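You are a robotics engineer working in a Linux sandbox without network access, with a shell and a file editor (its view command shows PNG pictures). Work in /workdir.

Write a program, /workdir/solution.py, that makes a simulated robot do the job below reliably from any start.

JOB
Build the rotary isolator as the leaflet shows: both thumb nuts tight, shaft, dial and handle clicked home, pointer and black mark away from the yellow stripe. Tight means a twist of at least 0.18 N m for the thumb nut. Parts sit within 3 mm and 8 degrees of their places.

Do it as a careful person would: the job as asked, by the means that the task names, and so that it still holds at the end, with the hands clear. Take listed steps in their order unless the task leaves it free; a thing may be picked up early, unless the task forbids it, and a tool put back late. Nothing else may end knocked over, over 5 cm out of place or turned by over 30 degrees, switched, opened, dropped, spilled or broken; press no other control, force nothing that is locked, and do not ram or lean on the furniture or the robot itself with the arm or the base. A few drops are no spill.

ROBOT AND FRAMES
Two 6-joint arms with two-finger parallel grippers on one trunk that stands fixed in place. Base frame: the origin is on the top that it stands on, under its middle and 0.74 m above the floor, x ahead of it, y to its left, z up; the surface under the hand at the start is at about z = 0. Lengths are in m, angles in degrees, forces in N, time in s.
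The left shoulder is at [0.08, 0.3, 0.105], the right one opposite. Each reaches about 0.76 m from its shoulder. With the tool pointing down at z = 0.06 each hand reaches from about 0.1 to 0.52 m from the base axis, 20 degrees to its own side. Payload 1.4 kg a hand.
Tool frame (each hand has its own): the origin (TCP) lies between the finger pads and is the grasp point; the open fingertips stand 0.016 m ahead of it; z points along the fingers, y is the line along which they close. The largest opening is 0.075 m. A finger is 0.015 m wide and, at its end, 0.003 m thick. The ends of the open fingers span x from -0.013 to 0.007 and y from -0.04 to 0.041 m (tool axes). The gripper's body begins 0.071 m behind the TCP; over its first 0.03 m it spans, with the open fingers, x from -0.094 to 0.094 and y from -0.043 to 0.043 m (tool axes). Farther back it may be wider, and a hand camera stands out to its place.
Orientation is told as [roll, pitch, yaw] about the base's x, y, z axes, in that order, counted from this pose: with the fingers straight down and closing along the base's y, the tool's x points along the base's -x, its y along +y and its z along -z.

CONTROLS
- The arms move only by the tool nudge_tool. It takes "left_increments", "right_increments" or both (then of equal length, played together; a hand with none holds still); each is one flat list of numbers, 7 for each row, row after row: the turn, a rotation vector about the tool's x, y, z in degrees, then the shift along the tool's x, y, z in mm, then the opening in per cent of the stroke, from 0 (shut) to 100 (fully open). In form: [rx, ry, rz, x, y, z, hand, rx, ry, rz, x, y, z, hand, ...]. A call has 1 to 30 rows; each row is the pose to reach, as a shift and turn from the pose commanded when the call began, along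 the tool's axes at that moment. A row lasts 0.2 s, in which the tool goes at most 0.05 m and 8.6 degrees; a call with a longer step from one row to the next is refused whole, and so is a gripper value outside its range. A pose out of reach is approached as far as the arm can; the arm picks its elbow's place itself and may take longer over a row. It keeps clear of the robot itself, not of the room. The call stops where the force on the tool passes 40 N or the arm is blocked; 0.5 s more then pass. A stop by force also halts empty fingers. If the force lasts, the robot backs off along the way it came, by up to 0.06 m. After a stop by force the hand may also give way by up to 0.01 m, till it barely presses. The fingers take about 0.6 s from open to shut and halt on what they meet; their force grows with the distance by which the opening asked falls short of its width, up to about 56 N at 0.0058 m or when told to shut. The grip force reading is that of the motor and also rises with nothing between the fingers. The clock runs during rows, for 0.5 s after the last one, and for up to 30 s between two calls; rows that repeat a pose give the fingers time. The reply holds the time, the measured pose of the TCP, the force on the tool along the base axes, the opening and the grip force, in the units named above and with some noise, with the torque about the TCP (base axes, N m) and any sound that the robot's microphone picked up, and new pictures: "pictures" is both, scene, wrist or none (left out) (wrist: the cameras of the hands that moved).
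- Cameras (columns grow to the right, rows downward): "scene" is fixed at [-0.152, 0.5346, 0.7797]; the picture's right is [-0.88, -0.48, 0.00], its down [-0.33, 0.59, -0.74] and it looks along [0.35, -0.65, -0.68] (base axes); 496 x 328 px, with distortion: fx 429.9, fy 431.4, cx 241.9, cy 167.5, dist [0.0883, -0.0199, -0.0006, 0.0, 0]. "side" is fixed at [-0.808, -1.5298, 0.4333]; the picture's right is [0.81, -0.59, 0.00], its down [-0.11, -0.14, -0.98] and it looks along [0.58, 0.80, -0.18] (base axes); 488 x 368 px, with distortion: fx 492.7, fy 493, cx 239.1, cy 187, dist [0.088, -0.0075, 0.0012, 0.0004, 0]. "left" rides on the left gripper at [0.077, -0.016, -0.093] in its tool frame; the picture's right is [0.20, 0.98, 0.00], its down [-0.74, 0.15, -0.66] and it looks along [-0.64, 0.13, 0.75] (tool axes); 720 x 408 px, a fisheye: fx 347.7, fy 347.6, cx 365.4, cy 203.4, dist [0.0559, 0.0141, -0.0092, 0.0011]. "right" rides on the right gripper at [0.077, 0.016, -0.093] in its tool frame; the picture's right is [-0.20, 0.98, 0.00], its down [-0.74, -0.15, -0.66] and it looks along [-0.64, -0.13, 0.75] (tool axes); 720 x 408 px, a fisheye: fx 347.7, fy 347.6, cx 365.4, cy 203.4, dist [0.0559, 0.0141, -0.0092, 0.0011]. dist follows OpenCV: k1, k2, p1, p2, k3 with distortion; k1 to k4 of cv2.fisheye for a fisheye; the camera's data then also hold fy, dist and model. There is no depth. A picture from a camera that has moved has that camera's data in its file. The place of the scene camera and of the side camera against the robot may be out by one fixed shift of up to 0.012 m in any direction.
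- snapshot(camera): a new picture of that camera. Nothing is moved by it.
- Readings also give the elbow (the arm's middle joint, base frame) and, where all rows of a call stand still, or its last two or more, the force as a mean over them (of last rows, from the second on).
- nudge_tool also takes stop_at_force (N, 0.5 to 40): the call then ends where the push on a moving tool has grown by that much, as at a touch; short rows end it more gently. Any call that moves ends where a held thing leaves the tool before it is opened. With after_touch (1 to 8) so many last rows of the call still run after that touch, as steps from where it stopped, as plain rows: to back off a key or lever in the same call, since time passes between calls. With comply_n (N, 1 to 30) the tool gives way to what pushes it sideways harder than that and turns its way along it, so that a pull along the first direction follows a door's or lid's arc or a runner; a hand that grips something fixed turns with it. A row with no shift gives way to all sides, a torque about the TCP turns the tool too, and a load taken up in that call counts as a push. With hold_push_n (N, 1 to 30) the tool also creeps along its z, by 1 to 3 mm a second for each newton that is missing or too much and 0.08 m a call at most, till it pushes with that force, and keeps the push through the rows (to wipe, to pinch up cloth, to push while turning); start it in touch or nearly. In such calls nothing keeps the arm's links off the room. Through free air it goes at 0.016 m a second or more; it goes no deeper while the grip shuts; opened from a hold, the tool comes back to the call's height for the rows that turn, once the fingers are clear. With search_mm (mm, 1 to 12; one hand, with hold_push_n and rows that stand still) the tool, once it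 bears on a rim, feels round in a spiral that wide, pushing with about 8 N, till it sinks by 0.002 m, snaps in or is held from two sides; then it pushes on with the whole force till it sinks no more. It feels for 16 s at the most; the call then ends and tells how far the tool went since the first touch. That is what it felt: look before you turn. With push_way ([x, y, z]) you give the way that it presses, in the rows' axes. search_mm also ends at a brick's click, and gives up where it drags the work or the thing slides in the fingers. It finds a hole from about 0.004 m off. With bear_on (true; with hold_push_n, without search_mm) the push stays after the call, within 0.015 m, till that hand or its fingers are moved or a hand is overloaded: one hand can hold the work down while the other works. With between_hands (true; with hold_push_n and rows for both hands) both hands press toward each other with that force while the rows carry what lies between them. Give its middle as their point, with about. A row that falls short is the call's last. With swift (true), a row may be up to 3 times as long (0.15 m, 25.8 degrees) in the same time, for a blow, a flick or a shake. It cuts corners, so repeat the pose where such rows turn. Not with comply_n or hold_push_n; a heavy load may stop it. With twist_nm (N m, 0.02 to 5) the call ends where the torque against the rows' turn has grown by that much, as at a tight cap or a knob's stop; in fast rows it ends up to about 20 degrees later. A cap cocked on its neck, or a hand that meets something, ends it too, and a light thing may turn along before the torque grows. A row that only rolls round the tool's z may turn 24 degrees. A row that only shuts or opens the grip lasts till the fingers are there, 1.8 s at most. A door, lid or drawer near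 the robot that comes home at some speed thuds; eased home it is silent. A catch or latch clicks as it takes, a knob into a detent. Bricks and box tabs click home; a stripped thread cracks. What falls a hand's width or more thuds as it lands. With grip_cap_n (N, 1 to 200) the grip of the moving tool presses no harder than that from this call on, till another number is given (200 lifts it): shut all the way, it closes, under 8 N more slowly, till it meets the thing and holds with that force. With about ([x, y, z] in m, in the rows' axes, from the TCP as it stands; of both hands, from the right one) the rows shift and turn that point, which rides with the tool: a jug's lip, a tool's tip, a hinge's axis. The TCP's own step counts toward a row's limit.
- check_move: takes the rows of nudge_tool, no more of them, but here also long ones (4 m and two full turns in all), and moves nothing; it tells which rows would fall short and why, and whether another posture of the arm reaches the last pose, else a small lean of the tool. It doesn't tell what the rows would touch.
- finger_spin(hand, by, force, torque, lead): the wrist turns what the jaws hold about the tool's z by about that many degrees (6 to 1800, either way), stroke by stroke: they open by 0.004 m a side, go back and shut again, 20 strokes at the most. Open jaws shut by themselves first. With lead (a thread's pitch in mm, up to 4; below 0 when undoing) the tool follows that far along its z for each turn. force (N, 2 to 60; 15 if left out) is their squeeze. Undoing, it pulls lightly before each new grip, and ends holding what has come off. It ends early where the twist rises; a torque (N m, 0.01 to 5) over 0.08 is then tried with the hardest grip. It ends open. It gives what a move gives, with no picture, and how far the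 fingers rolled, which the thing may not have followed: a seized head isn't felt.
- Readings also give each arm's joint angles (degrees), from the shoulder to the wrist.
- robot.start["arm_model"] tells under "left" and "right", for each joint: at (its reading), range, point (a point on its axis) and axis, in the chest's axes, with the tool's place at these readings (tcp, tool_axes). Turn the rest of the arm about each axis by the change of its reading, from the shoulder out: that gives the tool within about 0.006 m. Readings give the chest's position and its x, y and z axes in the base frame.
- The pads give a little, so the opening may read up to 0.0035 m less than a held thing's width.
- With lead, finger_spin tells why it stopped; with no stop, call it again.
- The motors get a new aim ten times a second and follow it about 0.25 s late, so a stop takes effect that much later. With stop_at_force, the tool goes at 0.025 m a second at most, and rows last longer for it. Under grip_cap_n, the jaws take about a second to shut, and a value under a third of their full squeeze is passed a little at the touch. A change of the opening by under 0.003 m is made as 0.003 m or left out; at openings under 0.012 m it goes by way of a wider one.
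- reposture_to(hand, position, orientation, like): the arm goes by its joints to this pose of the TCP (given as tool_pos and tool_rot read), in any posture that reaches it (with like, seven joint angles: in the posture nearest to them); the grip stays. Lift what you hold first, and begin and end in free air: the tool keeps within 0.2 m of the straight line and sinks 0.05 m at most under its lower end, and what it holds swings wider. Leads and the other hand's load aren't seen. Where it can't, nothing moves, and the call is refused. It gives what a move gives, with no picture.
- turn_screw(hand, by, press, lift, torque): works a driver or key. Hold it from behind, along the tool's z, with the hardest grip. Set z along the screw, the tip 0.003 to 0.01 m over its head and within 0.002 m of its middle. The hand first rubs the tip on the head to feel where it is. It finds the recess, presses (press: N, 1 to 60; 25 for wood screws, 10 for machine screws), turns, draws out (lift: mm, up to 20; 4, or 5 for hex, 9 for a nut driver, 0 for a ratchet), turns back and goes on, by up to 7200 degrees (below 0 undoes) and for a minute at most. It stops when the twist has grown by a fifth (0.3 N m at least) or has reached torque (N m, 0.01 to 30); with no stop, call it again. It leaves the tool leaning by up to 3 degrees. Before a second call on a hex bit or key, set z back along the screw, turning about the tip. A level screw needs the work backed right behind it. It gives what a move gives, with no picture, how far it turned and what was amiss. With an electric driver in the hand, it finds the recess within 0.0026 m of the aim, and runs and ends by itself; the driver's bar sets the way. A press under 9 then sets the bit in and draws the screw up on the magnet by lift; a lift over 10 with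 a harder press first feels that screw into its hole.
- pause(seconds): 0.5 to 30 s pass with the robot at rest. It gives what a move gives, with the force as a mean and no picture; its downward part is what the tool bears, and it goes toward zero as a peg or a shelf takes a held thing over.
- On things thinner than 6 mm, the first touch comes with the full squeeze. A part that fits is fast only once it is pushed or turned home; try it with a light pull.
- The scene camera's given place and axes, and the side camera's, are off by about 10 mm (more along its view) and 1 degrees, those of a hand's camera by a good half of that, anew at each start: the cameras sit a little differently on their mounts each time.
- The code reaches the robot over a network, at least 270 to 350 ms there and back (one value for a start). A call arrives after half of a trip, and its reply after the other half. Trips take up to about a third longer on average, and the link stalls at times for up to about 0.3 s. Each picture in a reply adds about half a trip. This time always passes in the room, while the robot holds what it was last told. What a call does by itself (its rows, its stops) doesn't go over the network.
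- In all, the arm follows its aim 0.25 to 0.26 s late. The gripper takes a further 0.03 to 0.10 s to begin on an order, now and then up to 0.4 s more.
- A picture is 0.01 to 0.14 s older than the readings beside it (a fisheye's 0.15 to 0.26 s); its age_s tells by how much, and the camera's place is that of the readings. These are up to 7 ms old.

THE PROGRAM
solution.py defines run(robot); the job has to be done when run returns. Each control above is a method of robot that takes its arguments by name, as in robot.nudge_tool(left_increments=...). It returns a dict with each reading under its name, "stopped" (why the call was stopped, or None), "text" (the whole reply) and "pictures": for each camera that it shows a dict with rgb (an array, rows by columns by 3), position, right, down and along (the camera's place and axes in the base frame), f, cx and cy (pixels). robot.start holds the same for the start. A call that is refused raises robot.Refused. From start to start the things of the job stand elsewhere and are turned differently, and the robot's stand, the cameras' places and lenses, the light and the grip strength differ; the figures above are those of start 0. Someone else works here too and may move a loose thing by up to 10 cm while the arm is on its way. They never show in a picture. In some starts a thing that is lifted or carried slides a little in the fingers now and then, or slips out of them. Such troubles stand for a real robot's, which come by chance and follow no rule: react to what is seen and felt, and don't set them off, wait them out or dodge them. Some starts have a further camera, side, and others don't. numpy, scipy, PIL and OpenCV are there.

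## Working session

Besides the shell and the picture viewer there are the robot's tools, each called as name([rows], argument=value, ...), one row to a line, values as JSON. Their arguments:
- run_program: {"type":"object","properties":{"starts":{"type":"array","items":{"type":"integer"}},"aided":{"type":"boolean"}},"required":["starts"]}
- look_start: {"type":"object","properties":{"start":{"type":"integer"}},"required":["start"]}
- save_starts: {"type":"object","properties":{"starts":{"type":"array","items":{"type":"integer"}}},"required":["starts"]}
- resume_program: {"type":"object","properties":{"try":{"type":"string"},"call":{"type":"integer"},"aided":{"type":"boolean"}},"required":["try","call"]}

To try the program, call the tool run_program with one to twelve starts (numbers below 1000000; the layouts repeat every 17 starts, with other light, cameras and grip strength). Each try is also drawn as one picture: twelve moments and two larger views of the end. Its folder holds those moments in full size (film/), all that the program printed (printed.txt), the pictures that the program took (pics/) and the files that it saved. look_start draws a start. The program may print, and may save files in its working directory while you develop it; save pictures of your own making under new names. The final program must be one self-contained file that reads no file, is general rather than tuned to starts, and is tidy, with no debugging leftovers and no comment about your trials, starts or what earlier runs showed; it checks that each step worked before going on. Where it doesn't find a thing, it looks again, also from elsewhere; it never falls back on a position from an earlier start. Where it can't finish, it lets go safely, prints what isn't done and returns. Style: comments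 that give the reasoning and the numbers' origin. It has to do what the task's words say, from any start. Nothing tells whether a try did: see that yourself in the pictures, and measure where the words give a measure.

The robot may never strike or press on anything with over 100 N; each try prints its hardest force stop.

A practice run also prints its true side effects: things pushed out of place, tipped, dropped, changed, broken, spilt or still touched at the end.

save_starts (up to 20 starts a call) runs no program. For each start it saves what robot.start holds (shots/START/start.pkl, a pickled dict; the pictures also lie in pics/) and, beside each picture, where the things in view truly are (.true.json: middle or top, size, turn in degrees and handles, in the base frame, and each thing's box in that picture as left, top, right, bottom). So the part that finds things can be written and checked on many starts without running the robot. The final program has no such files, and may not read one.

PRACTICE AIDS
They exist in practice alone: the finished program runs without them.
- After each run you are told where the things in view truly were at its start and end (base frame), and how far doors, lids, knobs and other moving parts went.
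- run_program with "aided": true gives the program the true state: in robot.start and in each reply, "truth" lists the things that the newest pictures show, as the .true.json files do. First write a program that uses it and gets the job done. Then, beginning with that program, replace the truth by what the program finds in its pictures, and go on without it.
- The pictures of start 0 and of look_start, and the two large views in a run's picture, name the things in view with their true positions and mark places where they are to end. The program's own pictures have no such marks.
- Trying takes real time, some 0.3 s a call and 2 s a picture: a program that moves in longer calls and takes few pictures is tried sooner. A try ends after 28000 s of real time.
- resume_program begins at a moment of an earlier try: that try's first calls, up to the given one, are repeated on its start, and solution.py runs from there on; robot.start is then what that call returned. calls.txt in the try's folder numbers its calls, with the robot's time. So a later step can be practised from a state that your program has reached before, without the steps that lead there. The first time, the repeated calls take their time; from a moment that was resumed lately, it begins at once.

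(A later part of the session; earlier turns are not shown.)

```bash
cd /workdir; cat dev/src/g_hands.py dev/src/h_job.py
```

```text
# --------------------------------------------------------------------------- picking and placing

PAD_POINTS = np.array([(x, 0, z) for x in np.linspace(-7, 6.5, 10) for z in np.linspace(-8, TIP_Z + 0.5, 25)])
SPARE = 16.0                                    # how much wider than a part the fingers come down
LET_GO = 4.5                                    # and how much wider they leave it


class Grip:
    """A way to hold a part: `tool` is the tool's pose in the part's frame.  The camera's side of
    the hand faces `heading`, and the hand leans to that side by `lean`.  The pads cover the part
    from height `low` to `high`, with the middle of what they cover at `x`."""

    def __init__(self, x, heading, lean, width, low, high, cost):
        turned = pose((np.pi, 0, 0)) @ pose((0, -lean * DEG, 0))
        pad = place(turned, PAD_POINTS)
        lift = low - pad[:, 2].min()
        middle = pad[pad[:, 2] + lift < high, 0].mean()
        self.tool = shift(x, yaw=heading * DEG) @ shift(-middle, 0, lift) @ turned
        self.width, self.low, self.cost = width, low, cost + abs(lean) / 25
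        self.key = (x, heading, lean)


def grips(headings, width, low, high, x=0.0, cost=0.0, leans=(0, 10, 20, 30, 45, -10, -20, -30)):
    return [Grip(x, heading, lean, width, low, high, cost) for heading in headings for lean in leans]


# A deck is taken by an end block, since its floor is thin, and best with its length toward the
# camera.  The fingertips stay 3.5 mm or more over whatever the part rests on.  The steep leans
# are for parts that lie very near a shoulder or very far from it.
DECK_GRIPS = [g for s in (1, -1) for g in grips([90 + 90 * s], 56, 5, 16, 37 * s)
              + grips([90 - 90 * s], 56, 5, 16, 37 * s, cost=3)]
GRIPS = {
    "shaft": grips((0, 90, 180, 270), 7.6, 32, 94, leans=(0, 10, 20, 30, -10, -20)),
    "brown deck": DECK_GRIPS, "black deck": DECK_GRIPS, "grey deck": DECK_GRIPS,
    "end plate": grips((0, 180), 56, 3.5, 13) + [g for x in (-15, 15) for g in grips((0, 180), 56, 3.5, 13, x, 1.5)],
    "cam": grips((90, 270), 19, 3.5, 11) + grips((0, 180), 26, 3.5, 11, cost=0.5),
    "bridge": grips((90, 270), 36, 3.6, 8.9) + grips((90, 270), 36, 3.6, 8.9, leans=(25, 35, 40))
    + grips((0, 180), 8.9, 3.5, 8.9),
    "nut": grips(range(0, 360, 30), 25.2, 3.8, 13, leans=(0, 15, 30, 45, -15, -30)),
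    "dial": grips((0, 90, 180, 270), 56, 13, 24),
    "handle": grips((90, 270), 12, 15, 29) + grips((45, 90, 135, 225, 270, 315), 38, 3.5, 12, cost=2)
    + grips((0, 180), 38, 3.5, 12, cost=1),
}


class Handler(Mover):
    """Takes parts from the table and sets them down, straight from above."""

    def descents(self, arm, tools, rise, opening, needed, ignore=(), load=None):
        """Cost of coming straight down by `rise` onto each of the tool poses, with at least the
        `needed` gap to the things; infinite where that can't be done."""
        cost = np.zeros(len(tools))
        rise, opening = np.broadcast_arrays(rise, opening, cost)[:2]
        q = arm.solve(tools)[0]
        for share in (0, 1, 0.15, 0.4, 0.7):
            for width in np.unique(opening[np.isfinite(cost)]):
                i = np.flatnonzero(np.isfinite(cost) & (opening == width))
                at = pose(at=np.outer(share * rise[i], UP)) @ tools[i]
                there, reached = arm.solve(at, q[i])
                # Leave the joints some play, for a closer look will shift the pose a little.
                play = np.minimum(there - arm.low, arm.high - there).min(1) / DEG
                cost[i[~reached | (play < 1)]] = np.inf
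                keep = np.isfinite(cost[i])
                if keep.any():
                    i, at, there, play = i[keep], at[keep], there[keep], play[keep]
                    room = self.room_gap(arm, there, width, load, parked=True)
                    near = self.things_gap(at, width, ignore, load) - needed
                    floor = place(at, BODY_POINTS)[..., 2].min(1) - 8
                    worst = np.minimum(np.minimum(room, near), floor)
                    cost[i] += np.where(worst < 0, np.inf, 0.6 / (1 + np.abs(worst) / 2) + 0.6 / play)
        return cost

    @staticmethod
    def open_for(grip):
        return min(grip.width + SPARE, STROKE)

    @staticmethod
    def rise_for(thing, grip):
        return thing.shape.top - grip.low + 20

    def grip_costs(self, arm, thing, places, choice):
        """Cost of each grip (columns) on the thing if it stood at each of the places (rows)."""
        tools = (places[:, None] @ np.array([g.tool for g in choice])).reshape(-1, 4, 4)
        rise, opening, own = np.tile([(self.rise_for(thing, g), self.open_for(g), g.cost) for g in choice],
                                     (len(places), 1)).T
        return (self.descents(arm, tools, rise, opening, 3.0, [thing]) + own).reshape(len(places), -1)

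    def pick_costs(self, arm, thing, choice, added=0.0):
        """Cost of each grip on a thing where it lies.  Grips that have failed on it cost more,
        and the cheapest ones have been passed by the robot's own check."""
        costs = self.grip_costs(arm, thing, thing.world[None], choice)[0] + added
        costs += [2.5 * thing.tried.count((arm.side, g.key)) for g in choice]
        for i in np.argsort(costs):
            if costs[i] == np.inf or self.accepts(arm, thing.world @ choice[i].tool):
                break
            costs[i] = np.inf
        return costs

    def travel(self, arm, goal, **options):
        """Go by a free route to a pose of the tool, and take a picture there."""
        self.rest(self.other(arm))
        q, reached = arm.solve(goal)
        corners = self.route(arm, q) if reached else None
        if corners is None:
            raise Trouble(f"the {arm.side} arm finds no free way")
        return self.follow_route(arm, corners, look=True, **options)

    def slide(self, arm, goal, step=8.0, **options):
        """Go straight to a pose of the tool, by `step` a row."""
        path = arm.line(goal, step)
        if path is None:
            raise Trouble(f"the {arm.side} arm is at the end of its reach")
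        return self.step(arm, path, **options)

    def settle(self, arm, goal, points, within, tries=4):
        """Work off what friction leaves of a move, till these points of the tool's frame are
        sideways within so many millimetres of where they are at the goal."""
        for attempt in range(tries + 1):
            off = norm((place(arm.tool, points) - place(goal, points)) * [1, 1, 0.4]).max()
            self.log("settle", None, None, off, untwist(invert(goal) @ arm.tool) * [1, 1, 1, 57, 57, 57])
            if off < within or attempt == tries:
                return off
            self.step(arm, arm.between(arm.q, arm.eased(arm.solve(goal, arm.q)[0]), pace=0.2), still=1)

    def lose(self, thing):
        """Note that a thing is not where it was thought to be."""
        for arm in self.arms:
            if arm.held is thing:
                arm.held, thing.pose = None, thing.world
        thing.last, thing.parent, thing.pose = thing.pose[:3, 3], None, None

    def confirm(self, arm, picture, thing):
        """Make sure of a loose thing in a picture from just above it."""
        if not self.refind(arm, picture, thing, (6, 6, 0), (0, 0, 10)):
            self.lose(thing)
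            raise Trouble(f"the {thing.kind} is no longer where it was seen")

    def pick(self, arm, thing, grip):
        rise, opening = self.rise_for(thing, grip), self.open_for(grip)
        planned, tips = thing.world, np.array([[0, s * grip.width / 2, TIP_Z] for s in (1, -1)])

        def goal(height=0.0):
            return shift(z=height) @ thing.world @ grip.tool

        thing.tried.append((arm.side, grip.key))
        self.confirm(arm, self.travel(arm, goal(rise), opening=opening), thing)
        change = untwist(invert(planned) @ thing.world)
        if norm(change[:3]) > 8 or norm(change[3:]) > 8 * DEG:
            raise Trouble(f"the {thing.kind} lies otherwise than it was thought to")
        # Half way down the picture is sharper, and the fingers still stand over the part.
        self.slide(arm, goal(rise - 16), still=1)
        self.settle(arm, goal(rise - 16), tips, 1.5, tries=1)
        self.confirm(arm, self.look(arm), thing)
        self.slide(arm, goal(1.0), step=6.0, still=1)
        self.settle(arm, goal(), tips, 0.7, tries=3)
        self.step(arm, arm.q[None], still=5, opening=0.0)
        self.log("shut", None, None, arm.opening, arm.reply[f"{arm.side}_grip_force"])
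        if not grip.width - 4.5 < arm.opening < grip.width + 2.5:
            self.step(arm, arm.q[None], still=4, opening=opening)
            self.slide(arm, goal(rise))
            raise Trouble(f"the fingers did not close on the {thing.kind} as they should")
        # The closing fingers centre the part and turn it square to them.
        in_hand = invert(arm.tool) @ thing.world
        off = untwist(in_hand @ grip.tool)
        self.put(thing, arm, twist(-off * [0, 1, 0, 1, 0, 1]) @ in_hand, (0.7, 0.4, 0.7), (0.7, 1.0, 1.5))
        arm.held, arm.width, thing.tried = thing, arm.opening, []
        self.check_load(arm, self.slide(arm, shift(z=max(rise - 10, 22)) @ arm.tool, look=True))

    def check_load(self, arm, picture):
        """Make sure that a part is still in the fingers, where it may slide and swivel."""
        thing = arm.held
        if arm.opening < arm.width - 3:
            self.lose(thing)
            raise Trouble(f"the {thing.kind} slipped out of the fingers")
        if thing not in self.fits:
            self.belief.loosen(thing, "pose", upright_spread(thing.pose, (3, 0.4, 3), (1.5, 8, 3)))
            self.follow(arm, picture, thing)
        self.log("held", None, None, untwist(thing.pose) * [1, 1, 1, 57.3, 57.3, 57.3])
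        if thing not in self.fits:
            raise Trouble(f"the {thing.kind} can't be made out in the fingers")

    def let_go(self, arm, rise, parent, at, mm, degrees):
        """Open a little, note where the part stays, and go straight up; returns a picture."""
        thing, arm.held = arm.held, None
        self.put(thing, parent, at, mm, degrees)
        self.step(arm, arm.q[None], still=3, opening=arm.width + 1.5 + LET_GO)
        return self.slide(arm, shift(z=rise) @ arm.tool, look=True)

    def set_down(self, arm, at):
        thing = arm.held

        def goal(height):
            return shift(z=height) @ at @ invert(thing.pose)

        self.check_load(arm, self.travel(arm, goal(18)))
        self.slide(arm, goal(3), step=5.0, still=1)
        self.settle(arm, goal(3), place(thing.pose, thing.shape.corners), 1.5, tries=2)
        self.slide(arm, goal(-1.5), step=1.5, still=1, pressing=True)
        stands = shift(*thing.world[:2, 3], yaw=yaw_of(thing.world))
        self.confirm(arm, self.let_go(arm, thing.shape.top + 18, None, stands, (2, 2, 0.15), (0.1, 0.1, 3)), thing)

    def free_places(self, thing, count=500):
        """Poses on the bare table with room for the fingers round the thing."""
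        cells = CHART[self.table]
        reach = np.min([norm(cells - a.shoulder) for a in self.arms], axis=0)
        cells = cells[(reach < 480) & (reach > 170) & (norm(cells) > 160)]
        places = pose(np.outer(self.random.uniform(-np.pi, np.pi, count), UP), self.random.choice(cells, count))
        corners = place(places, thing.shape.ring)
        room = np.minimum(FIXTURES.distance(corners + UP).min(1),
                          -(corners[..., :2] @ self.fences[:, :2].T + self.fences[:, 2]).max((1, 2)))
        if self.leaflet is not None:
            room = np.minimum(room, LEAFLET.distance(place(invert(self.leaflet), corners + UP)).min(1))
        for other in self.found():
            if other is not thing:
                room = np.minimum(room, self.part_gap(invert(other.world) @ places, thing.shape, other.shape))
        return places[room > 22]

    def move_over(self, thing, taker, wanted):
        """Bring a part to a place where the taker gets it by one of the `wanted` grips (with
        their costs), or failing that nearer to the base."""
        places = self.free_places(thing)
        after = 50 + norm(places[:, :3, 3] - self.base.world[:3, 3]) / 10
        after = np.minimum(after, (self.grip_costs(taker, thing, places, list(wanted)) + list(wanted.values())).min(1))
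        after += norm(places[:, :3, 3] - thing.world[:3, 3]) / 400
        places, after = places[np.argsort(after)], np.sort(after)
        options = []
        for arm in self.arms:
            if arm.held is thing:
                held = Grip(0, 0, 0, arm.width + 1.5, 0, 99, 0)
                held.tool = invert(thing.pose)
                options.append((0.0, arm, held))
            elif thing.parent is None:
                costs = self.pick_costs(arm, thing, GRIPS[thing.kind])
                options += [(costs[i], arm, GRIPS[thing.kind][i]) for i in np.argsort(costs)[:8] if costs[i] < np.inf]
        best = (np.inf,)
        for cost, arm, grip in sorted(options, key=lambda o: o[0]):
            if len(places) and cost + after[0] < best[0]:
                total = cost + after + self.grip_costs(arm, thing, places, [grip])[:, 0]
                if total.min() < best[0]:
                    best = total.min(), arm, grip, places[total.argmin()]
        if best[0] == np.inf:
            raise Trouble(f"no hand can get at the {thing.kind}")
        _, arm, grip, at = best
        self.log("move", None, None, thing.kind, arm.side, grip.key, best[0], at[:2, 3], yaw_of(at) / DEG)
        if arm.held is not thing:
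            self.pick(arm, thing, grip)
        self.set_down(arm, at)


# --------------------------------------------------------------------------- the job

SHAFT_FOOT, SHAFT_TOP, PLATE_TOP = 10.0, 104.0, 69.0


class Step:
    """One part to fit: its seat on the base, and the heights of its foot, falling, at which it
    meets something that it has to pass over or go into."""

    def __init__(self, kind, x, y, z, entries):
        self.kind, self.seat, self.entries, self.thing = kind, shift(x, y, z), [e - z for e in entries], None


def leaflet_steps():
    steps = [Step("shaft", 0, 0, SHAFT_FOOT, [BLOCK_TOP])]
    for level, colour in enumerate(("brown", "black", "grey")):
        z = BLOCK_TOP + level * DECK_HEIGHT
        steps += [Step(f"{colour} deck", 0, 0, z, [SHAFT_TOP, STUD_TOP]),
                  Step("cam", 0, 0, z + DECK_FLOOR, [SHAFT_TOP]),
                  Step("bridge", 0, SLOT_Y, z + DECK_FLOOR, [z + DECK_FLOOR + 3])]
    return steps + [Step("end plate", 0, 0, BLOCK_TOP + 3 * DECK_HEIGHT, [SHAFT_TOP, STUD_TOP]),
                    Step("nut", -STUD_X, 0, PLATE_TOP, [STUD_TOP]), Step("nut", STUD_X, 0, PLATE_TOP, [STUD_TOP]),
                    Step("dial", 0, 0, PLATE_TOP, [SHAFT_TOP, PLATE_TOP + 4.7]),
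                    Step("handle", 0, 0, PLATE_TOP + 24, [SHAFT_TOP])]


class Builder(Handler):
    """Fetches the parts and fits them onto the base."""

    def __init__(self, robot):
        super().__init__(robot)
        self.steps = leaflet_steps()

    def rise_over(self, step):
        """Height over its seat from which a part comes straight down."""
        top = STUD_TOP if step.kind in ("shaft", "bridge", "nut") else SHAFT_TOP
        return top + 12 - step.seat[2, 3]

    def fitting_costs(self, step, tools, widths):
        """Cost of fitting the part with the tool at each of these poses in its frame, and the
        seat for each: the cheapest of the turns at which the part is the same."""
        period = PERIOD.get(step.kind, 2 * np.pi)
        seats = step.seat @ pose(np.outer(np.arange(0, 2 * np.pi - 0.01, period), UP))
        goals = (self.base.world @ seats[:, None] @ tools).reshape(-1, 4, 4)
        openings = np.tile(np.asarray(widths) + LET_GO, len(seats))
        loose = [t for t in self.found() if t.kind == step.kind and t.parent is None]
        costs = self.descents(self.fitter, goals, self.rise_over(step), openings, 0.8, loose).reshape(len(seats), -1)
        return costs.min(0), seats[costs.argmin(0)]

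    @property
    def fitter(self):
        return min(self.arms, key=lambda arm: norm(arm.shoulder - self.base.middle))

    def wanted_grips(self, step):
        """The grips with which the part can be fitted, with their costs."""
        choice = GRIPS[step.kind]
        costs = self.fitting_costs(step, np.array([g.tool for g in choice]), [g.width for g in choice])[0]
        if not np.isfinite(costs).any():
            raise Trouble(f"the hand can't bring the {step.kind} to its place")
        return {g: c for g, c in zip(choice, costs) if c < np.inf}

    def loose_part(self, kind):
        """A part of this kind that is not built in yet; it is searched for if need be."""
        def candidates():
            return [t for t in self.found() if t.kind == kind and t.parent is not self.base]

        if not candidates():
            self.look_for(candidates, next(t.last for t in self.missing() if t.kind == kind))
        if not candidates():
            raise Trouble(f"the {kind} is nowhere to be seen")
        return min(candidates(), key=lambda t: (t.parent is None, norm(t.middle - self.arms[0].shoulder)))

    def fetch(self, step):
        """Get the part into the fitting hand in such a way that it can be fitted; returns the seat."""
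        arm = self.fitter
        for _ in range(6):
            thing, wanted = self.loose_part(step.kind), self.wanted_grips(step)
            if thing.parent is arm:
                cost, seat = self.fitting_costs(step, invert(thing.pose)[None], [arm.width + 1.5])
                if cost[0] < np.inf:
                    return seat[0]
            elif thing.parent is None:
                costs = self.pick_costs(arm, thing, list(wanted), list(wanted.values()))
                self.log("fetch", None, None, step.kind, list(wanted)[costs.argmin()].key, costs.min())
                if costs.min() < np.inf:
                    self.pick(arm, thing, list(wanted)[costs.argmin()])
                    continue
            self.move_over(thing, arm, wanted)
        raise Trouble(f"no fit grip on the {step.kind} was got")

    def over(self, arm, seat, height):
        """Pose of the tool with its part this high over the seat."""
        return self.base.world @ shift(z=height) @ seat @ invert(arm.held.pose)

    def offset(self, thing, seat):
        """How far a part is from its seat, as a twist."""
        return untwist(invert(self.base.world @ seat) @ thing.world)

    def sees_base(self, arm, picture):
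        return any(t.parent is self.base for t in self.fits) or self.refind(arm, picture, self.base, (4, 4, 0), (0, 0, 4))

    def bring_over(self, arm, step, seat):
        """Carry the part over its seat, making sure of it and of the base.  A wide part hides
        the base, so that is first looked at from beside, best on the camera's side of the hand."""
        rise, side = self.rise_over(step), np.sign(arm.mount[1, 3])
        for aside in (-55, 80, -90) if "deck" in step.kind or step.kind == "end plate" else (0, -45, 45):
            goal = self.over(arm, seat, rise) @ shift(y=aside * side)
            q, reached = arm.solve(goal)
            if reached and self.gap(arm, q[None])[0] > 3:
                picture = self.travel(arm, goal)
                self.check_load(arm, picture)
                if self.sees_base(arm, picture):
                    return self.slide(arm, self.over(arm, seat, rise), step=15.0, still=1)
        raise Trouble("the base can't be made out")

    def close_in(self, arm, seat, height):
        """Come down to this height over the seat and look.  The last corrections are made on the
        way down, so that the joints that carry the descent keep to one side of their friction."""
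        thing = arm.held
        foot = place(thing.pose, thing.shape.corners[thing.shape.corners[:, 2] == 0])
        self.slide(arm, self.over(arm, seat, height + 7), step=8.0, still=1)
        self.settle(arm, self.over(arm, seat, height + 5), foot, 1.0, tries=1)
        self.check_load(arm, self.look(arm))
        for above in (3.5, 2, 1, 0.3, 0):
            if self.settle(arm, self.over(arm, seat, height + above), foot, 0.5, tries=1) < 0.6 and above < 3:
                break

    def sink(self, arm, goal, step):
        """Go straight down to a pose, but no farther than the part lets the arm go."""
        path = arm.line(goal, step)
        if path is None:
            raise Trouble(f"the {arm.side} arm is at the end of its reach")
        arm.play(path, still=1, pressing=True, stop_at_force=14)
        self.log("sink", None, None, arm.tool[:3, 3] - goal[:3, 3], arm.force, str(arm.reply["stopped"])[:20])

    def feel_in(self, arm, force=4.0, reach=3.0):
        """Let the robot feel round for the way in; it then pushes on as far as the part goes."""
        lower = arm.chain(arm.solve(shift(z=-10) @ arm.tool, arm.q)[0])[0]
        way = (invert(arm.read) @ lower)[:3, 3]
        arm.play(arm.q[None], still=1, hold_push_n=force, search_mm=reach, push_way=(way / norm(way)).round(4).tolist())
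        self.log("feel", None, None, arm.force, arm.reply["text"])

    def lower(self, arm, step, seat):
        """Thread the part over or into what it meets, down to its seat."""
        thing = arm.held

        def height():
            self.log("at", None, None, self.offset(thing, seat) * [1, 1, 1, 57.3, 57.3, 57.3])
            return self.offset(thing, seat)[2]

        for entry in step.entries:
            if height() > entry + 1:
                self.close_in(arm, seat, entry + 1.5)
                self.sink(arm, self.over(arm, seat, max(entry - 3.5, -1)), 1.3)
            if height() > entry - 1.7:
                self.feel_in(arm)
                self.check_load(arm, self.look(arm))
            if height() > entry - 1.7:
                raise Trouble(f"the {step.kind} does not go on")
        if height() > 7:
            self.sink(arm, self.over(arm, seat, 4), 3.0)
        self.sink(arm, self.over(arm, seat, -1.5), 1.3)
        height()

    def press_home(self, arm):
        """Press harder and harder till the part snaps in; the arm gives about 1 mm for 3 N."""
        start = arm.tool
        for depth in (3, 5, 7, 9, 11):
            ran = arm.play(arm.solve(shift(z=-depth) @ start, arm.q)[0][None], still=1, pressing=True)
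            self.log("press", None, None, depth, arm.tool[:3, 3] - start[:3, 3], arm.force, arm.reply["text"])
            snapped = "snap" in arm.reply["text"]
            if snapped or not ran or arm.force[2] > 32:
                break
        arm.play(arm.q[None], still=1)
        return snapped

    def fit(self, arm, step, seat):
        thing = arm.held
        self.bring_over(arm, step, seat)
        self.lower(arm, step, seat)
        if step.kind in ("shaft", "dial", "handle"):
            self.press_home(arm)
        clear = self.over(arm, seat, self.rise_over(step))
        self.let_go(arm, 22, self.base, seat, (0.6, 0.6, 1.0), (1, 1, 2))
        self.slide(arm, clear, step=12.0, look=True)
        self.log("fitted", None, None, thing in self.fits, self.offset(thing, seat) * [1, 1, 1, 57.3, 57.3, 57.3])
```

```bash
cd /workdir; cat dev/src/e_world.py
```

```text
# --------------------------------------------------------------------------- what is where

class Belief:
    """A Kalman filter over the arms' errors and the things' poses.  The values stay with their
    owners; a pose is corrected by a twist in its own frame."""

    def __init__(self):
        self.covariance, self.slots = np.zeros((0, 0)), {}

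    def add(self, owner, name, spread):
        size = len(self.covariance)
        self.slots[owner, name] = np.arange(size, size + len(spread))
        self.covariance = np.pad(self.covariance, (0, len(spread)))
        self.loosen(owner, name, np.diag(spread ** 2))

    def loosen(self, owner, name, more, keep=1.0):
        """Keep this share of what ties a value down, and add to its uncertainty."""
        slots = self.slots[owner, name]
        self.covariance[slots] *= keep
        self.covariance[:, slots] *= keep
        self.covariance[np.ix_(slots, slots)] += more

    def turn(self, owner, name, by):
        """Tell a pose's uncertainty anew after its frame has been turned."""
        slots, change = self.slots[owner, name], adjoint(invert(by))
        self.covariance[slots] = change @ self.covariance[slots]
        self.covariance[:, slots] = self.covariance[:, slots] @ change.T

    def rates(self, parts):
        """A measurement's dependence on all values, from its dependence on some."""
        out = np.zeros((6, len(self.covariance)))
        for key, block in parts.items():
            out[:, self.slots[key]] = block
        return out

    def spread_of(self, rates):
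        return rates @ self.covariance @ rates.T

    def surprise(self, rates, offset, noise):
        return offset @ np.linalg.solve(self.spread_of(rates) + noise, offset)

    def correct(self, rates, offset, noise):
        gain = np.linalg.solve(self.spread_of(rates) + noise, rates @ self.covariance).T
        self.covariance -= gain @ rates @ self.covariance
        self.covariance = (self.covariance + self.covariance.T) / 2
        change = gain @ offset
        for (owner, name), slots in self.slots.items():
            value = getattr(owner, name)
            if value is not None:
                setattr(owner, name, value + change[slots] if value.ndim == 1 else value @ twist(change[slots]))


class Thing:
    """A part or an obstacle.  Its pose counts from its parent: the table (None), the arm that
    holds it, or the base that it is built onto.  A thing not found has no pose."""

    def __init__(self, kind, shape, at=None):
        self.kind, self.shape, self.pose = kind, shape, at
        self.parent, self.seen, self.misses, self.tried = None, 0, 0, []
        self.last = np.zeros(3)                 # where it was before it went missing

    @property
    def world(self):
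        if self.parent is None:
            return self.pose
        return (self.parent.tool if isinstance(self.parent, Arm) else self.parent.world) @ self.pose

    @property
    def middle(self):
        return place(self.world, self.shape.middle[None])[0]


def upright_spread(at, mm, degrees):
    """Covariance of a pose whose spreads are told along the world's axes."""
    axes = np.kron(np.eye(2), at[:3, :3].T)
    return axes @ np.diag(spreads(mm, degrees) ** 2) @ axes.T


def match(sight, expected, covariance, start=None):
    """Fit a shape whose pose is only roughly known.  Its outline is first slid over the picture,
    at each size and turn that the covariance allows and that would move it by some pixels."""
    start = expected if start is None else start
    points, pixels, _ = sight.outline(start)
    root = np.linalg.cholesky(covariance)
    moves = np.stack([sight.rates(start, points, pixels, way) @ root for way in np.eye(2)])
    drift = moves.mean(1, keepdims=True)
    _, warps, ways = np.linalg.svd((moves - drift).reshape(-1, 6) / len(pixels) ** 0.5, full_matrices=False)
    counts = np.minimum(warps[:3] // 1.2, (4, 2, 1))
    reach = 3 + 3 * norm(drift).max()
    tries = []
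    for amounts in itertools.product(*(np.arange(-n, n + 1) * 2.4 / (n + 0.5) for n in counts)):
        view = start @ twist(root @ (np.array(amounts) @ ways[:3]))
        was, now = (place(v, sight.shape.points[sight.edges]).mean(0) for v in (start, view))
        tries.append(sight.slide(pose(at=was * norm(now) / norm(was) - now) @ view, reach))
    tries.sort(key=lambda t: -t[0])
    return max((Fit(sight, view, expected, 2 * covariance) for _, view in tries[:2]), key=lambda f: f.merit)


PARTS = ["base", "shaft", "brown deck", "black deck", "grey deck", "end plate", "dial", "handle",
         "cam", "cam", "cam", "bridge", "bridge", "bridge", "nut", "nut"]
# By how much a part may be turned about its upright axis and still be the same.
PERIOD = {"shaft": np.pi, "cam": np.pi, "bridge": np.pi, "end plate": np.pi, "nut": np.pi / 6}
# Turns that leave a part's outline the same, so that only its marks tell them apart.
LIKE_TURNS = {"base": 2, "brown deck": 2, "black deck": 2, "grey deck": 2, "handle": 2, "dial": 4}
# What a search goes by: a part's main paint, the height of that paint and its narrow width.
PAINT = {"base": ("blue", 6, 90), "shaft": ("white", 5, 20), "brown deck": ("brown", 10, 56),
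         "black deck": ("black", 10, 56), "grey deck": ("grey", 10, 56), "end plate": ("white", 6, 56),
         "dial": ("orange", 24, 56), "handle": ("red", 15, 38), "cam": ("white", 8, 19),
         "bridge": ("copper", 6, 10), "nut": ("black", 9, 26)}
GOOD_FIT = 0.55                                 # true fits have a merit of 0.6 to 0.95

CELL = 3.0                                      # the chart of the table
CHART = np.stack(np.meshgrid(np.arange(-200, 800, CELL), np.arange(-850, 700, CELL), [0.0]), -1)[:, :, 0]
# The leaflet is an A-frame 420 wide and 265 high that leans back by 193 from its front edge.
LEAFLET = Solids([[(x, y, z) for x in (-210, 210) for y, z in ((0, 0), (193, 0), (193, 265), (180, 265))]])
FINGER_OUTLINE_OPENING = 70.0


class World:
    """What the hand cameras have found out about the things, the table and the arms."""

    def __init__(self, robot):
        self.arms = [Arm(robot, "right"), Arm(robot, "left")]
        self.things = [Thing(kind, SHAPES[kind]) for kind in PARTS]
        self.base, self.leaflet = self.things[0], None
        self.belief, self.glimpses, self.fences = Belief(), [], np.zeros((0, 3))
        self.table = np.zeros(CHART.shape[:2], bool)
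        for arm in self.arms:
            # Readings are 2 to 6 degrees and some millimetres off, the camera 6 mm and half a degree.
            self.belief.add(arm, "errors", np.r_[[2.5 * DEG] * 6, 0.004, 0.004, 0.012, 0.012, spreads(8, 1.2)])
            self.belief.add(arm, "mount", spreads((4.5, 4.5, 7), 0.45))
            self.belief.add(arm, "rest", spreads(*self.REST))
            arm.finger_fits = 0
        for thing in self.things:
            self.belief.add(thing, "pose", spreads(1, 1))

    REST = (1.1, 0.32)                          # mm and degrees that the error model leaves over

    def put(self, thing, parent, at, mm, degrees):
        """Give a thing a new parent and pose, known this well along the parent's axes."""
        thing.parent, thing.pose, thing.misses = parent, at, 0
        self.belief.loosen(thing, "pose", upright_spread(at, mm, degrees), keep=0)

    def found(self):
        return [t for t in self.things if t.pose is not None]

    def missing(self):
        return [t for t in self.things if t.pose is None]

    # ---- following known things

    def expect(self, arm, thing):
        """A thing's pose in the arm's camera, and how that depends on the filter's values."""
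        in_hand = thing.pose if thing.parent is arm else invert(arm.tool) @ thing.world
        view = invert(arm.mount) @ in_hand
        parts = {(thing, "pose"): np.eye(6), (arm, "mount"): -adjoint(invert(view))}
        if thing.parent is not arm:
            parts[arm, "rest"] = -adjoint(invert(in_hand))
            parts[arm, "errors"] = parts[arm, "rest"] @ arm.sensitivity()
        if thing.parent is self.base:
            parts[self.base, "pose"] = adjoint(invert(thing.pose))
        return view, self.belief.rates(parts)

    def cover(self, arm, but=None, grow=0.4):
        """A test of which points of the camera's frame the fingers or other things hide."""
        camera = arm.tool @ arm.mount
        others = [(t.shape, invert(t.world) @ camera) for t in self.found() if t is not but]
        if self.leaflet is not None:
            others.append((LEAFLET, invert(self.leaflet) @ camera))

        def hidden(points):
            out = fingers_hide(arm.mount[:3, 3], place(arm.mount, points), arm.opening, 1.0)
            rays = points / norm(points)[:, None]
            for shape, into in others:
                middle = (shape.middle - into[:3, 3]) @ into[:3, :3]
                near = np.flatnonzero(~out & (middle @ middle - (rays @ middle) ** 2 < (shape.radius + 2) ** 2))
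                if len(near):
                    # Ending the sight lines short keeps things that only touch from hiding each other.
                    ends = points[near] - 4 * grow * rays[near]
                    out[near] = shape.hides(into[:3, 3], place(into, ends), grow)
            return out
        return hidden

    def take_in(self, arm, data):
        """Use a new picture: let the arm's leftover error fade with the way moved, learn the
        camera's mount from the fingers, and correct every known thing in view."""
        picture = Picture(data)
        kept = np.exp(-norm(arm.q - arm.q_looked) / 0.8) * 0.99
        arm.rest, arm.q_looked = twist(untwist(arm.rest) * kept), arm.q
        self.belief.loosen(arm, "rest", np.diag(spreads(*self.REST) ** 2) * (1 - kept ** 2), kept)
        if arm.finger_fits < 2 and arm.opening > FINGER_OUTLINE_OPENING:
            self.find_mount(arm, picture)
        self.fits = {}
        for thing in sorted(self.found(), key=lambda t: (t.parent is not arm, -t.shape.radius)):
            if thing.parent is arm or not isinstance(thing.parent, Arm):
                self.follow(arm, picture, thing)
        return picture

    def find_mount(self, arm, picture):
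        view = invert(arm.mount)
        rates = self.belief.rates({(arm, "mount"): -adjoint(arm.mount)})
        sight = Sight(picture, FingerOutline(arm.opening), view, lambda p: np.zeros(len(p), bool))
        fit = match(sight, view, self.belief.spread_of(rates))
        self.log("fingers", arm.side, fit)
        if fit.edge_merit > 0.5:
            self.belief.correct(rates, fit.offset, fit.noise)
            arm.finger_fits += 1

    def follow(self, arm, picture, thing):
        view, rates = self.expect(arm, thing)
        middle = place(view, thing.shape.middle[None])[0]
        if norm(middle) > 520 or middle[2] < 0:
            return
        sight = Sight(picture, thing.shape, view, self.cover(arm, thing))
        if len(sight.edges) < 25 or sight.share < (0.2 if thing.parent or thing is self.base else 0.55):
            return
        doubt = self.belief.spread_of(rates) + np.diag(spreads(0.2, 0.3) ** 2)
        fit = match(sight, view, doubt)
        turn = self.better_turn(thing, fit)
        if turn:
            thing.pose = thing.pose @ shift(yaw=turn)
            self.belief.turn(thing, "pose", shift(yaw=turn))
            view, rates = self.expect(arm, thing)
            fit = Fit(sight, fit.view @ shift(yaw=turn), view, 2 * self.belief.spread_of(rates))
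        surprise = self.belief.surprise(rates, fit.offset, fit.noise) if fit.merit else np.inf
        self.log(thing.kind, arm.side, fit, surprise, sight.share)
        # Parts in the fingers or on the base lie in shadow, where their edges are fainter.
        if fit.merit > GOOD_FIT and fit.edge_merit > (0.45 if thing.parent else 0.55) and surprise < 45:
            self.belief.correct(rates, fit.offset, fit.noise)
            self.fits[thing], thing.misses = fit, 0
            thing.seen += 1
        elif sight.share > 0.6 and np.trace(doubt[:3, :3]) < 12 ** 2:
            thing.misses += 1

    @staticmethod
    def better_turn(thing, fit):
        """The turn of a loose part, if any, at which its marks fit clearly better."""
        count = LIKE_TURNS.get(thing.kind, 1)
        if thing.parent is not None or count == 1 or fit.edge_merit < 0.45:
            return 0
        merits = []
        for k in range(count):
            view = fit.view @ shift(yaw=k * 2 * np.pi / count)
            sight = Sight(fit.sight.picture, thing.shape, view, fit.sight.hidden)
            edges, _, marks = sight.merits(view, np.zeros((1, 2), int))
            merits.append(edges[0] + marks[0] if sight.shows_marks else np.nan)
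        if np.isnan(merits[0]) or np.nanmax(merits) < merits[0] + 0.2:
            return 0
        return np.nanargmax(merits) * 2 * np.pi / count

    def refind(self, arm, picture, thing, mm, degrees):
        """Try a thing that a picture did not confirm once more, as if it had shifted this far."""
        if thing not in self.fits:
            before = self.belief.covariance.copy()
            self.belief.loosen(thing, "pose", np.diag(spreads(mm, degrees) ** 2))
            self.follow(arm, picture, thing)
            if thing not in self.fits:
                self.belief.covariance = before
        return thing in self.fits

    # ---- finding things

    def charted(self, arm, camera, z=0.0):
        """Pixels of the chart's cells at this height, and which of them the camera has in view."""
        points = place(invert(camera), CHART + [0, 0, z])
        pixels, reach = arm.lens.project(points), norm(points)
        return pixels, arm.lens.shows(pixels) & (reach < 650) & (camera[2, 3] > 0.42 * reach)

    def finger_mask(self, arm):
        mask = np.zeros(arm.lens.size[::-1], np.uint8)
        for corners, side in itertools.product(FINGER.corner_sets, (1, -1)):
            points = place(invert(arm.mount), (corners + [0, arm.opening / 2, 0]) * [1, side, 1])
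            cv2.fillConvexPoly(mask, cv2.convexHull(arm.lens.project(points).astype(np.int32)), 1)
        return cv2.dilate(mask, np.ones((13, 13)))

    def leads(self, arm, picture, kind):
        """Places on the table where a patch of the kind's paint lies, ringed by bare table."""
        paint, height, width = PAINT[kind]
        pixels, shown = self.charted(arm, arm.tool @ arm.mount, height)
        shown &= sample(self.finger_mask(arm), pixels, cv2.INTER_NEAREST) == 0
        likeness = picture.likeness(paint)
        if kind == "base":
            likeness = np.maximum(likeness, 0.6 * picture.likeness("black"))
        patch = cv2.GaussianBlur(sample(likeness.astype(np.float32), pixels) * shown, (0, 0), 0.33 * width / CELL)
        bare = np.where(shown, sample(picture.table.astype(np.float32), pixels), np.float32(0.5))
        size = np.ptp(SHAPES[kind].corners[:, :2], axis=0).max() / CELL
        ring = cv2.GaussianBlur(bare, (0, 0), size)
        merit = patch * np.minimum(ring / 0.55, 1) ** 2
        shown &= norm(CHART - (arm.tool @ arm.mount)[:3, 3]) < 520
        rows, columns = np.nonzero((merit == cv2.dilate(merit, np.ones((int(size), int(size))))) & (merit > 0.2) & shown)
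        spots = CHART[rows, columns][np.argsort(-merit[rows, columns])]
        taken = [t for t in self.found() if not isinstance(t.parent, Arm)]
        for shape, at in [(t.shape, t.world) for t in taken] + [(LEAFLET, self.leaflet)]:
            if at is not None:
                spots = spots[shape.distance(place(invert(at), spots + [0, 0, 3])) > 6]
        return spots[:6]

    @staticmethod
    def ringed(fit):
        """Whether bare table shows round a part, as it does not round a drawing on the leaflet."""
        picture, shape = fit.sight.picture, fit.sight.shape
        ring = place(fit.view, shape.ring[~shape.hides(invert(fit.view)[:3, 3], shape.ring, 1.5)])
        pixels = picture.lens.project(ring[~fit.sight.hidden(ring)])
        columns, rows = pixels[picture.lens.shows(pixels)].astype(int).T
        return picture.table[rows, columns].sum() > 0.5 * len(rows)

    def try_at(self, arm, picture, thing, spot):
        """Best fit of a thing standing about at the spot, at any turn; returns fit and pose."""
        into, hidden = invert(arm.tool @ arm.mount), self.cover(arm, thing)
        period, step = PERIOD.get(thing.kind, 2 * np.pi), 12 * DEG if thing.shape.radius > 35 else 15 * DEG
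        reach = (6 + 0.3 * thing.shape.radius) * arm.lens.focal[0] / norm(place(into, spot[None])[0])
        tries = []
        for yaw in np.arange(0, period - 1e-6, step):
            at = shift(*spot[:2], yaw=yaw)
            sight = Sight(picture, thing.shape, into @ at, hidden, most=200)
            if sight.share > 0.6 and len(sight.edges) > 20:
                tries.append((*sight.slide(into @ at, reach), at))
        results = []
        for merit, view, at in sorted(tries, key=lambda t: -t[0])[:3]:
            if merit > 0.3:
                foot = (invert(into) @ view)[:3, 3]
                at[:2, 3] = (foot - (foot - invert(into)[:3, 3]) * foot[2] / (foot[2] - invert(into)[2, 3]))[:2]
                self.put(thing, None, at, (4, 4, 0.15), (0.1, 0.1, 7))
                view, rates = self.expect(arm, thing)
                sight = Sight(picture, thing.shape, view, hidden)
                if len(sight.edges) > 20:
                    # The lead came from this very picture, so only size and tilt are in doubt.
                    sure = self.belief.spread_of(rates)
                    across = np.c_[np.cross(view[:3, :3].T @ view[:3, 3] / norm(view[:3, 3]), np.eye(3)), np.zeros((3, 3))]
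                    sure -= sure @ across.T @ np.linalg.solve(across @ sure @ across.T + 16 * np.eye(3), across @ sure)
                    results.append((match(sight, view, sure), at))
        thing.pose = None
        return max(results, key=lambda r: r[0].merit, default=(None, None))

    def search(self, arm, picture):
        """Look in a picture for the things that are missing."""
        kinds = list(dict.fromkeys(t.kind for t in self.missing()))
        for kind in kinds:
            for spot in self.leads(arm, picture, kind):
                thing = next((t for t in self.missing() if t.kind == kind), None)
                if thing is None:
                    break
                fit, at = self.try_at(arm, picture, thing, spot)
                if fit is None:
                    continue
                self.log("new " + kind, arm.side, fit, spot=spot)
                if fit.merit > GOOD_FIT + 0.1 and fit.edge_merit > 0.66 and fit.sight.share > 0.6 and self.ringed(fit):
                    self.put(thing, None, at, (60, 60, 0.15), (0.1, 0.1, 30))
                    self.belief.correct(self.expect(arm, thing)[1], fit.offset, fit.noise)
                    self.fits[thing], thing.seen = fit, 1

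    def glimpse(self, arm, picture, anew=True):
        """Chart a picture's bare table; while the calibration is young, all earlier ones anew."""
        clear = self.finger_mask(arm) == 0
        self.glimpses.append((arm, arm.q, (clear * (1 + picture.table)).astype(np.uint8)))
        if anew:
            self.table, self.viewed = np.zeros((2,) + CHART.shape[:2], bool)
        for arm, q, mask in self.glimpses[0 if anew else -1:]:
            pixels, shown = self.charted(arm, arm.tool_at(q) @ invert(arm.rest) @ arm.mount)
            state = sample(mask, pixels, cv2.INTER_NEAREST) * shown
            self.viewed |= state > 0
            self.table |= cv2.morphologyEx((state == 2).astype(np.uint8), cv2.MORPH_OPEN, np.ones((9, 9))) > 0
        # The table is convex and the arms stand on it.  Beyond its edges walls and cupboards may
        # rise, so the edges are fences, except those behind the robot.
        hull = ConvexHull(np.vstack([CHART[self.table], [a.shoulder for a in self.arms]])[:, :2])
        self.fences = hull.equations[hull.equations[:, 0] > -0.35]
        self.on_table = (CHART[::2, ::2, :2] @ hull.equations[:, :2].T + hull.equations[:, 2]).max(2) < -15

    def find_leaflet(self):
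        """The leaflet is a 420 mm front edge with bare table before it and none behind."""
        covered = (self.viewed & ~self.table)[::2, ::2] & self.on_table
        chart = covered.astype(np.float32) - self.table[::2, ::2]
        x, y = np.meshgrid(*[np.arange(-45, 46) * 2 * CELL] * 2)
        best = (0.0,)
        for yaw in np.arange(-180, 180, 2) * DEG:
            u, v = x * np.cos(yaw) + y * np.sin(yaw), y * np.cos(yaw) - x * np.sin(yaw)
            behind = (np.abs(u) < 210) & (v > 0) & (v < 70)
            before = (np.abs(u) < 250) & (v < 0) & (v > -40)
            beside = (np.abs(u) > 210) & (np.abs(u) < 260) & (v > 0) & (v < 25)
            template = (behind / behind.sum() - (before | beside) / (before | beside).sum()).astype(np.float32)
            merit = cv2.filter2D(chart, -1, template, borderType=cv2.BORDER_CONSTANT)
            row, column = np.unravel_index(merit.argmax(), merit.shape)
            best = max(best, (merit[row, column], *CHART[2 * row, 2 * column, :2], yaw))
        self.log("leaflet", None, None, best)
        if best[0] > 1.1:                       # 2 is a perfect match, and 1 one side of it
            self.leaflet = shift(best[1], best[2], yaw=best[3])

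    def log(self, *a, **k):
        pass
```

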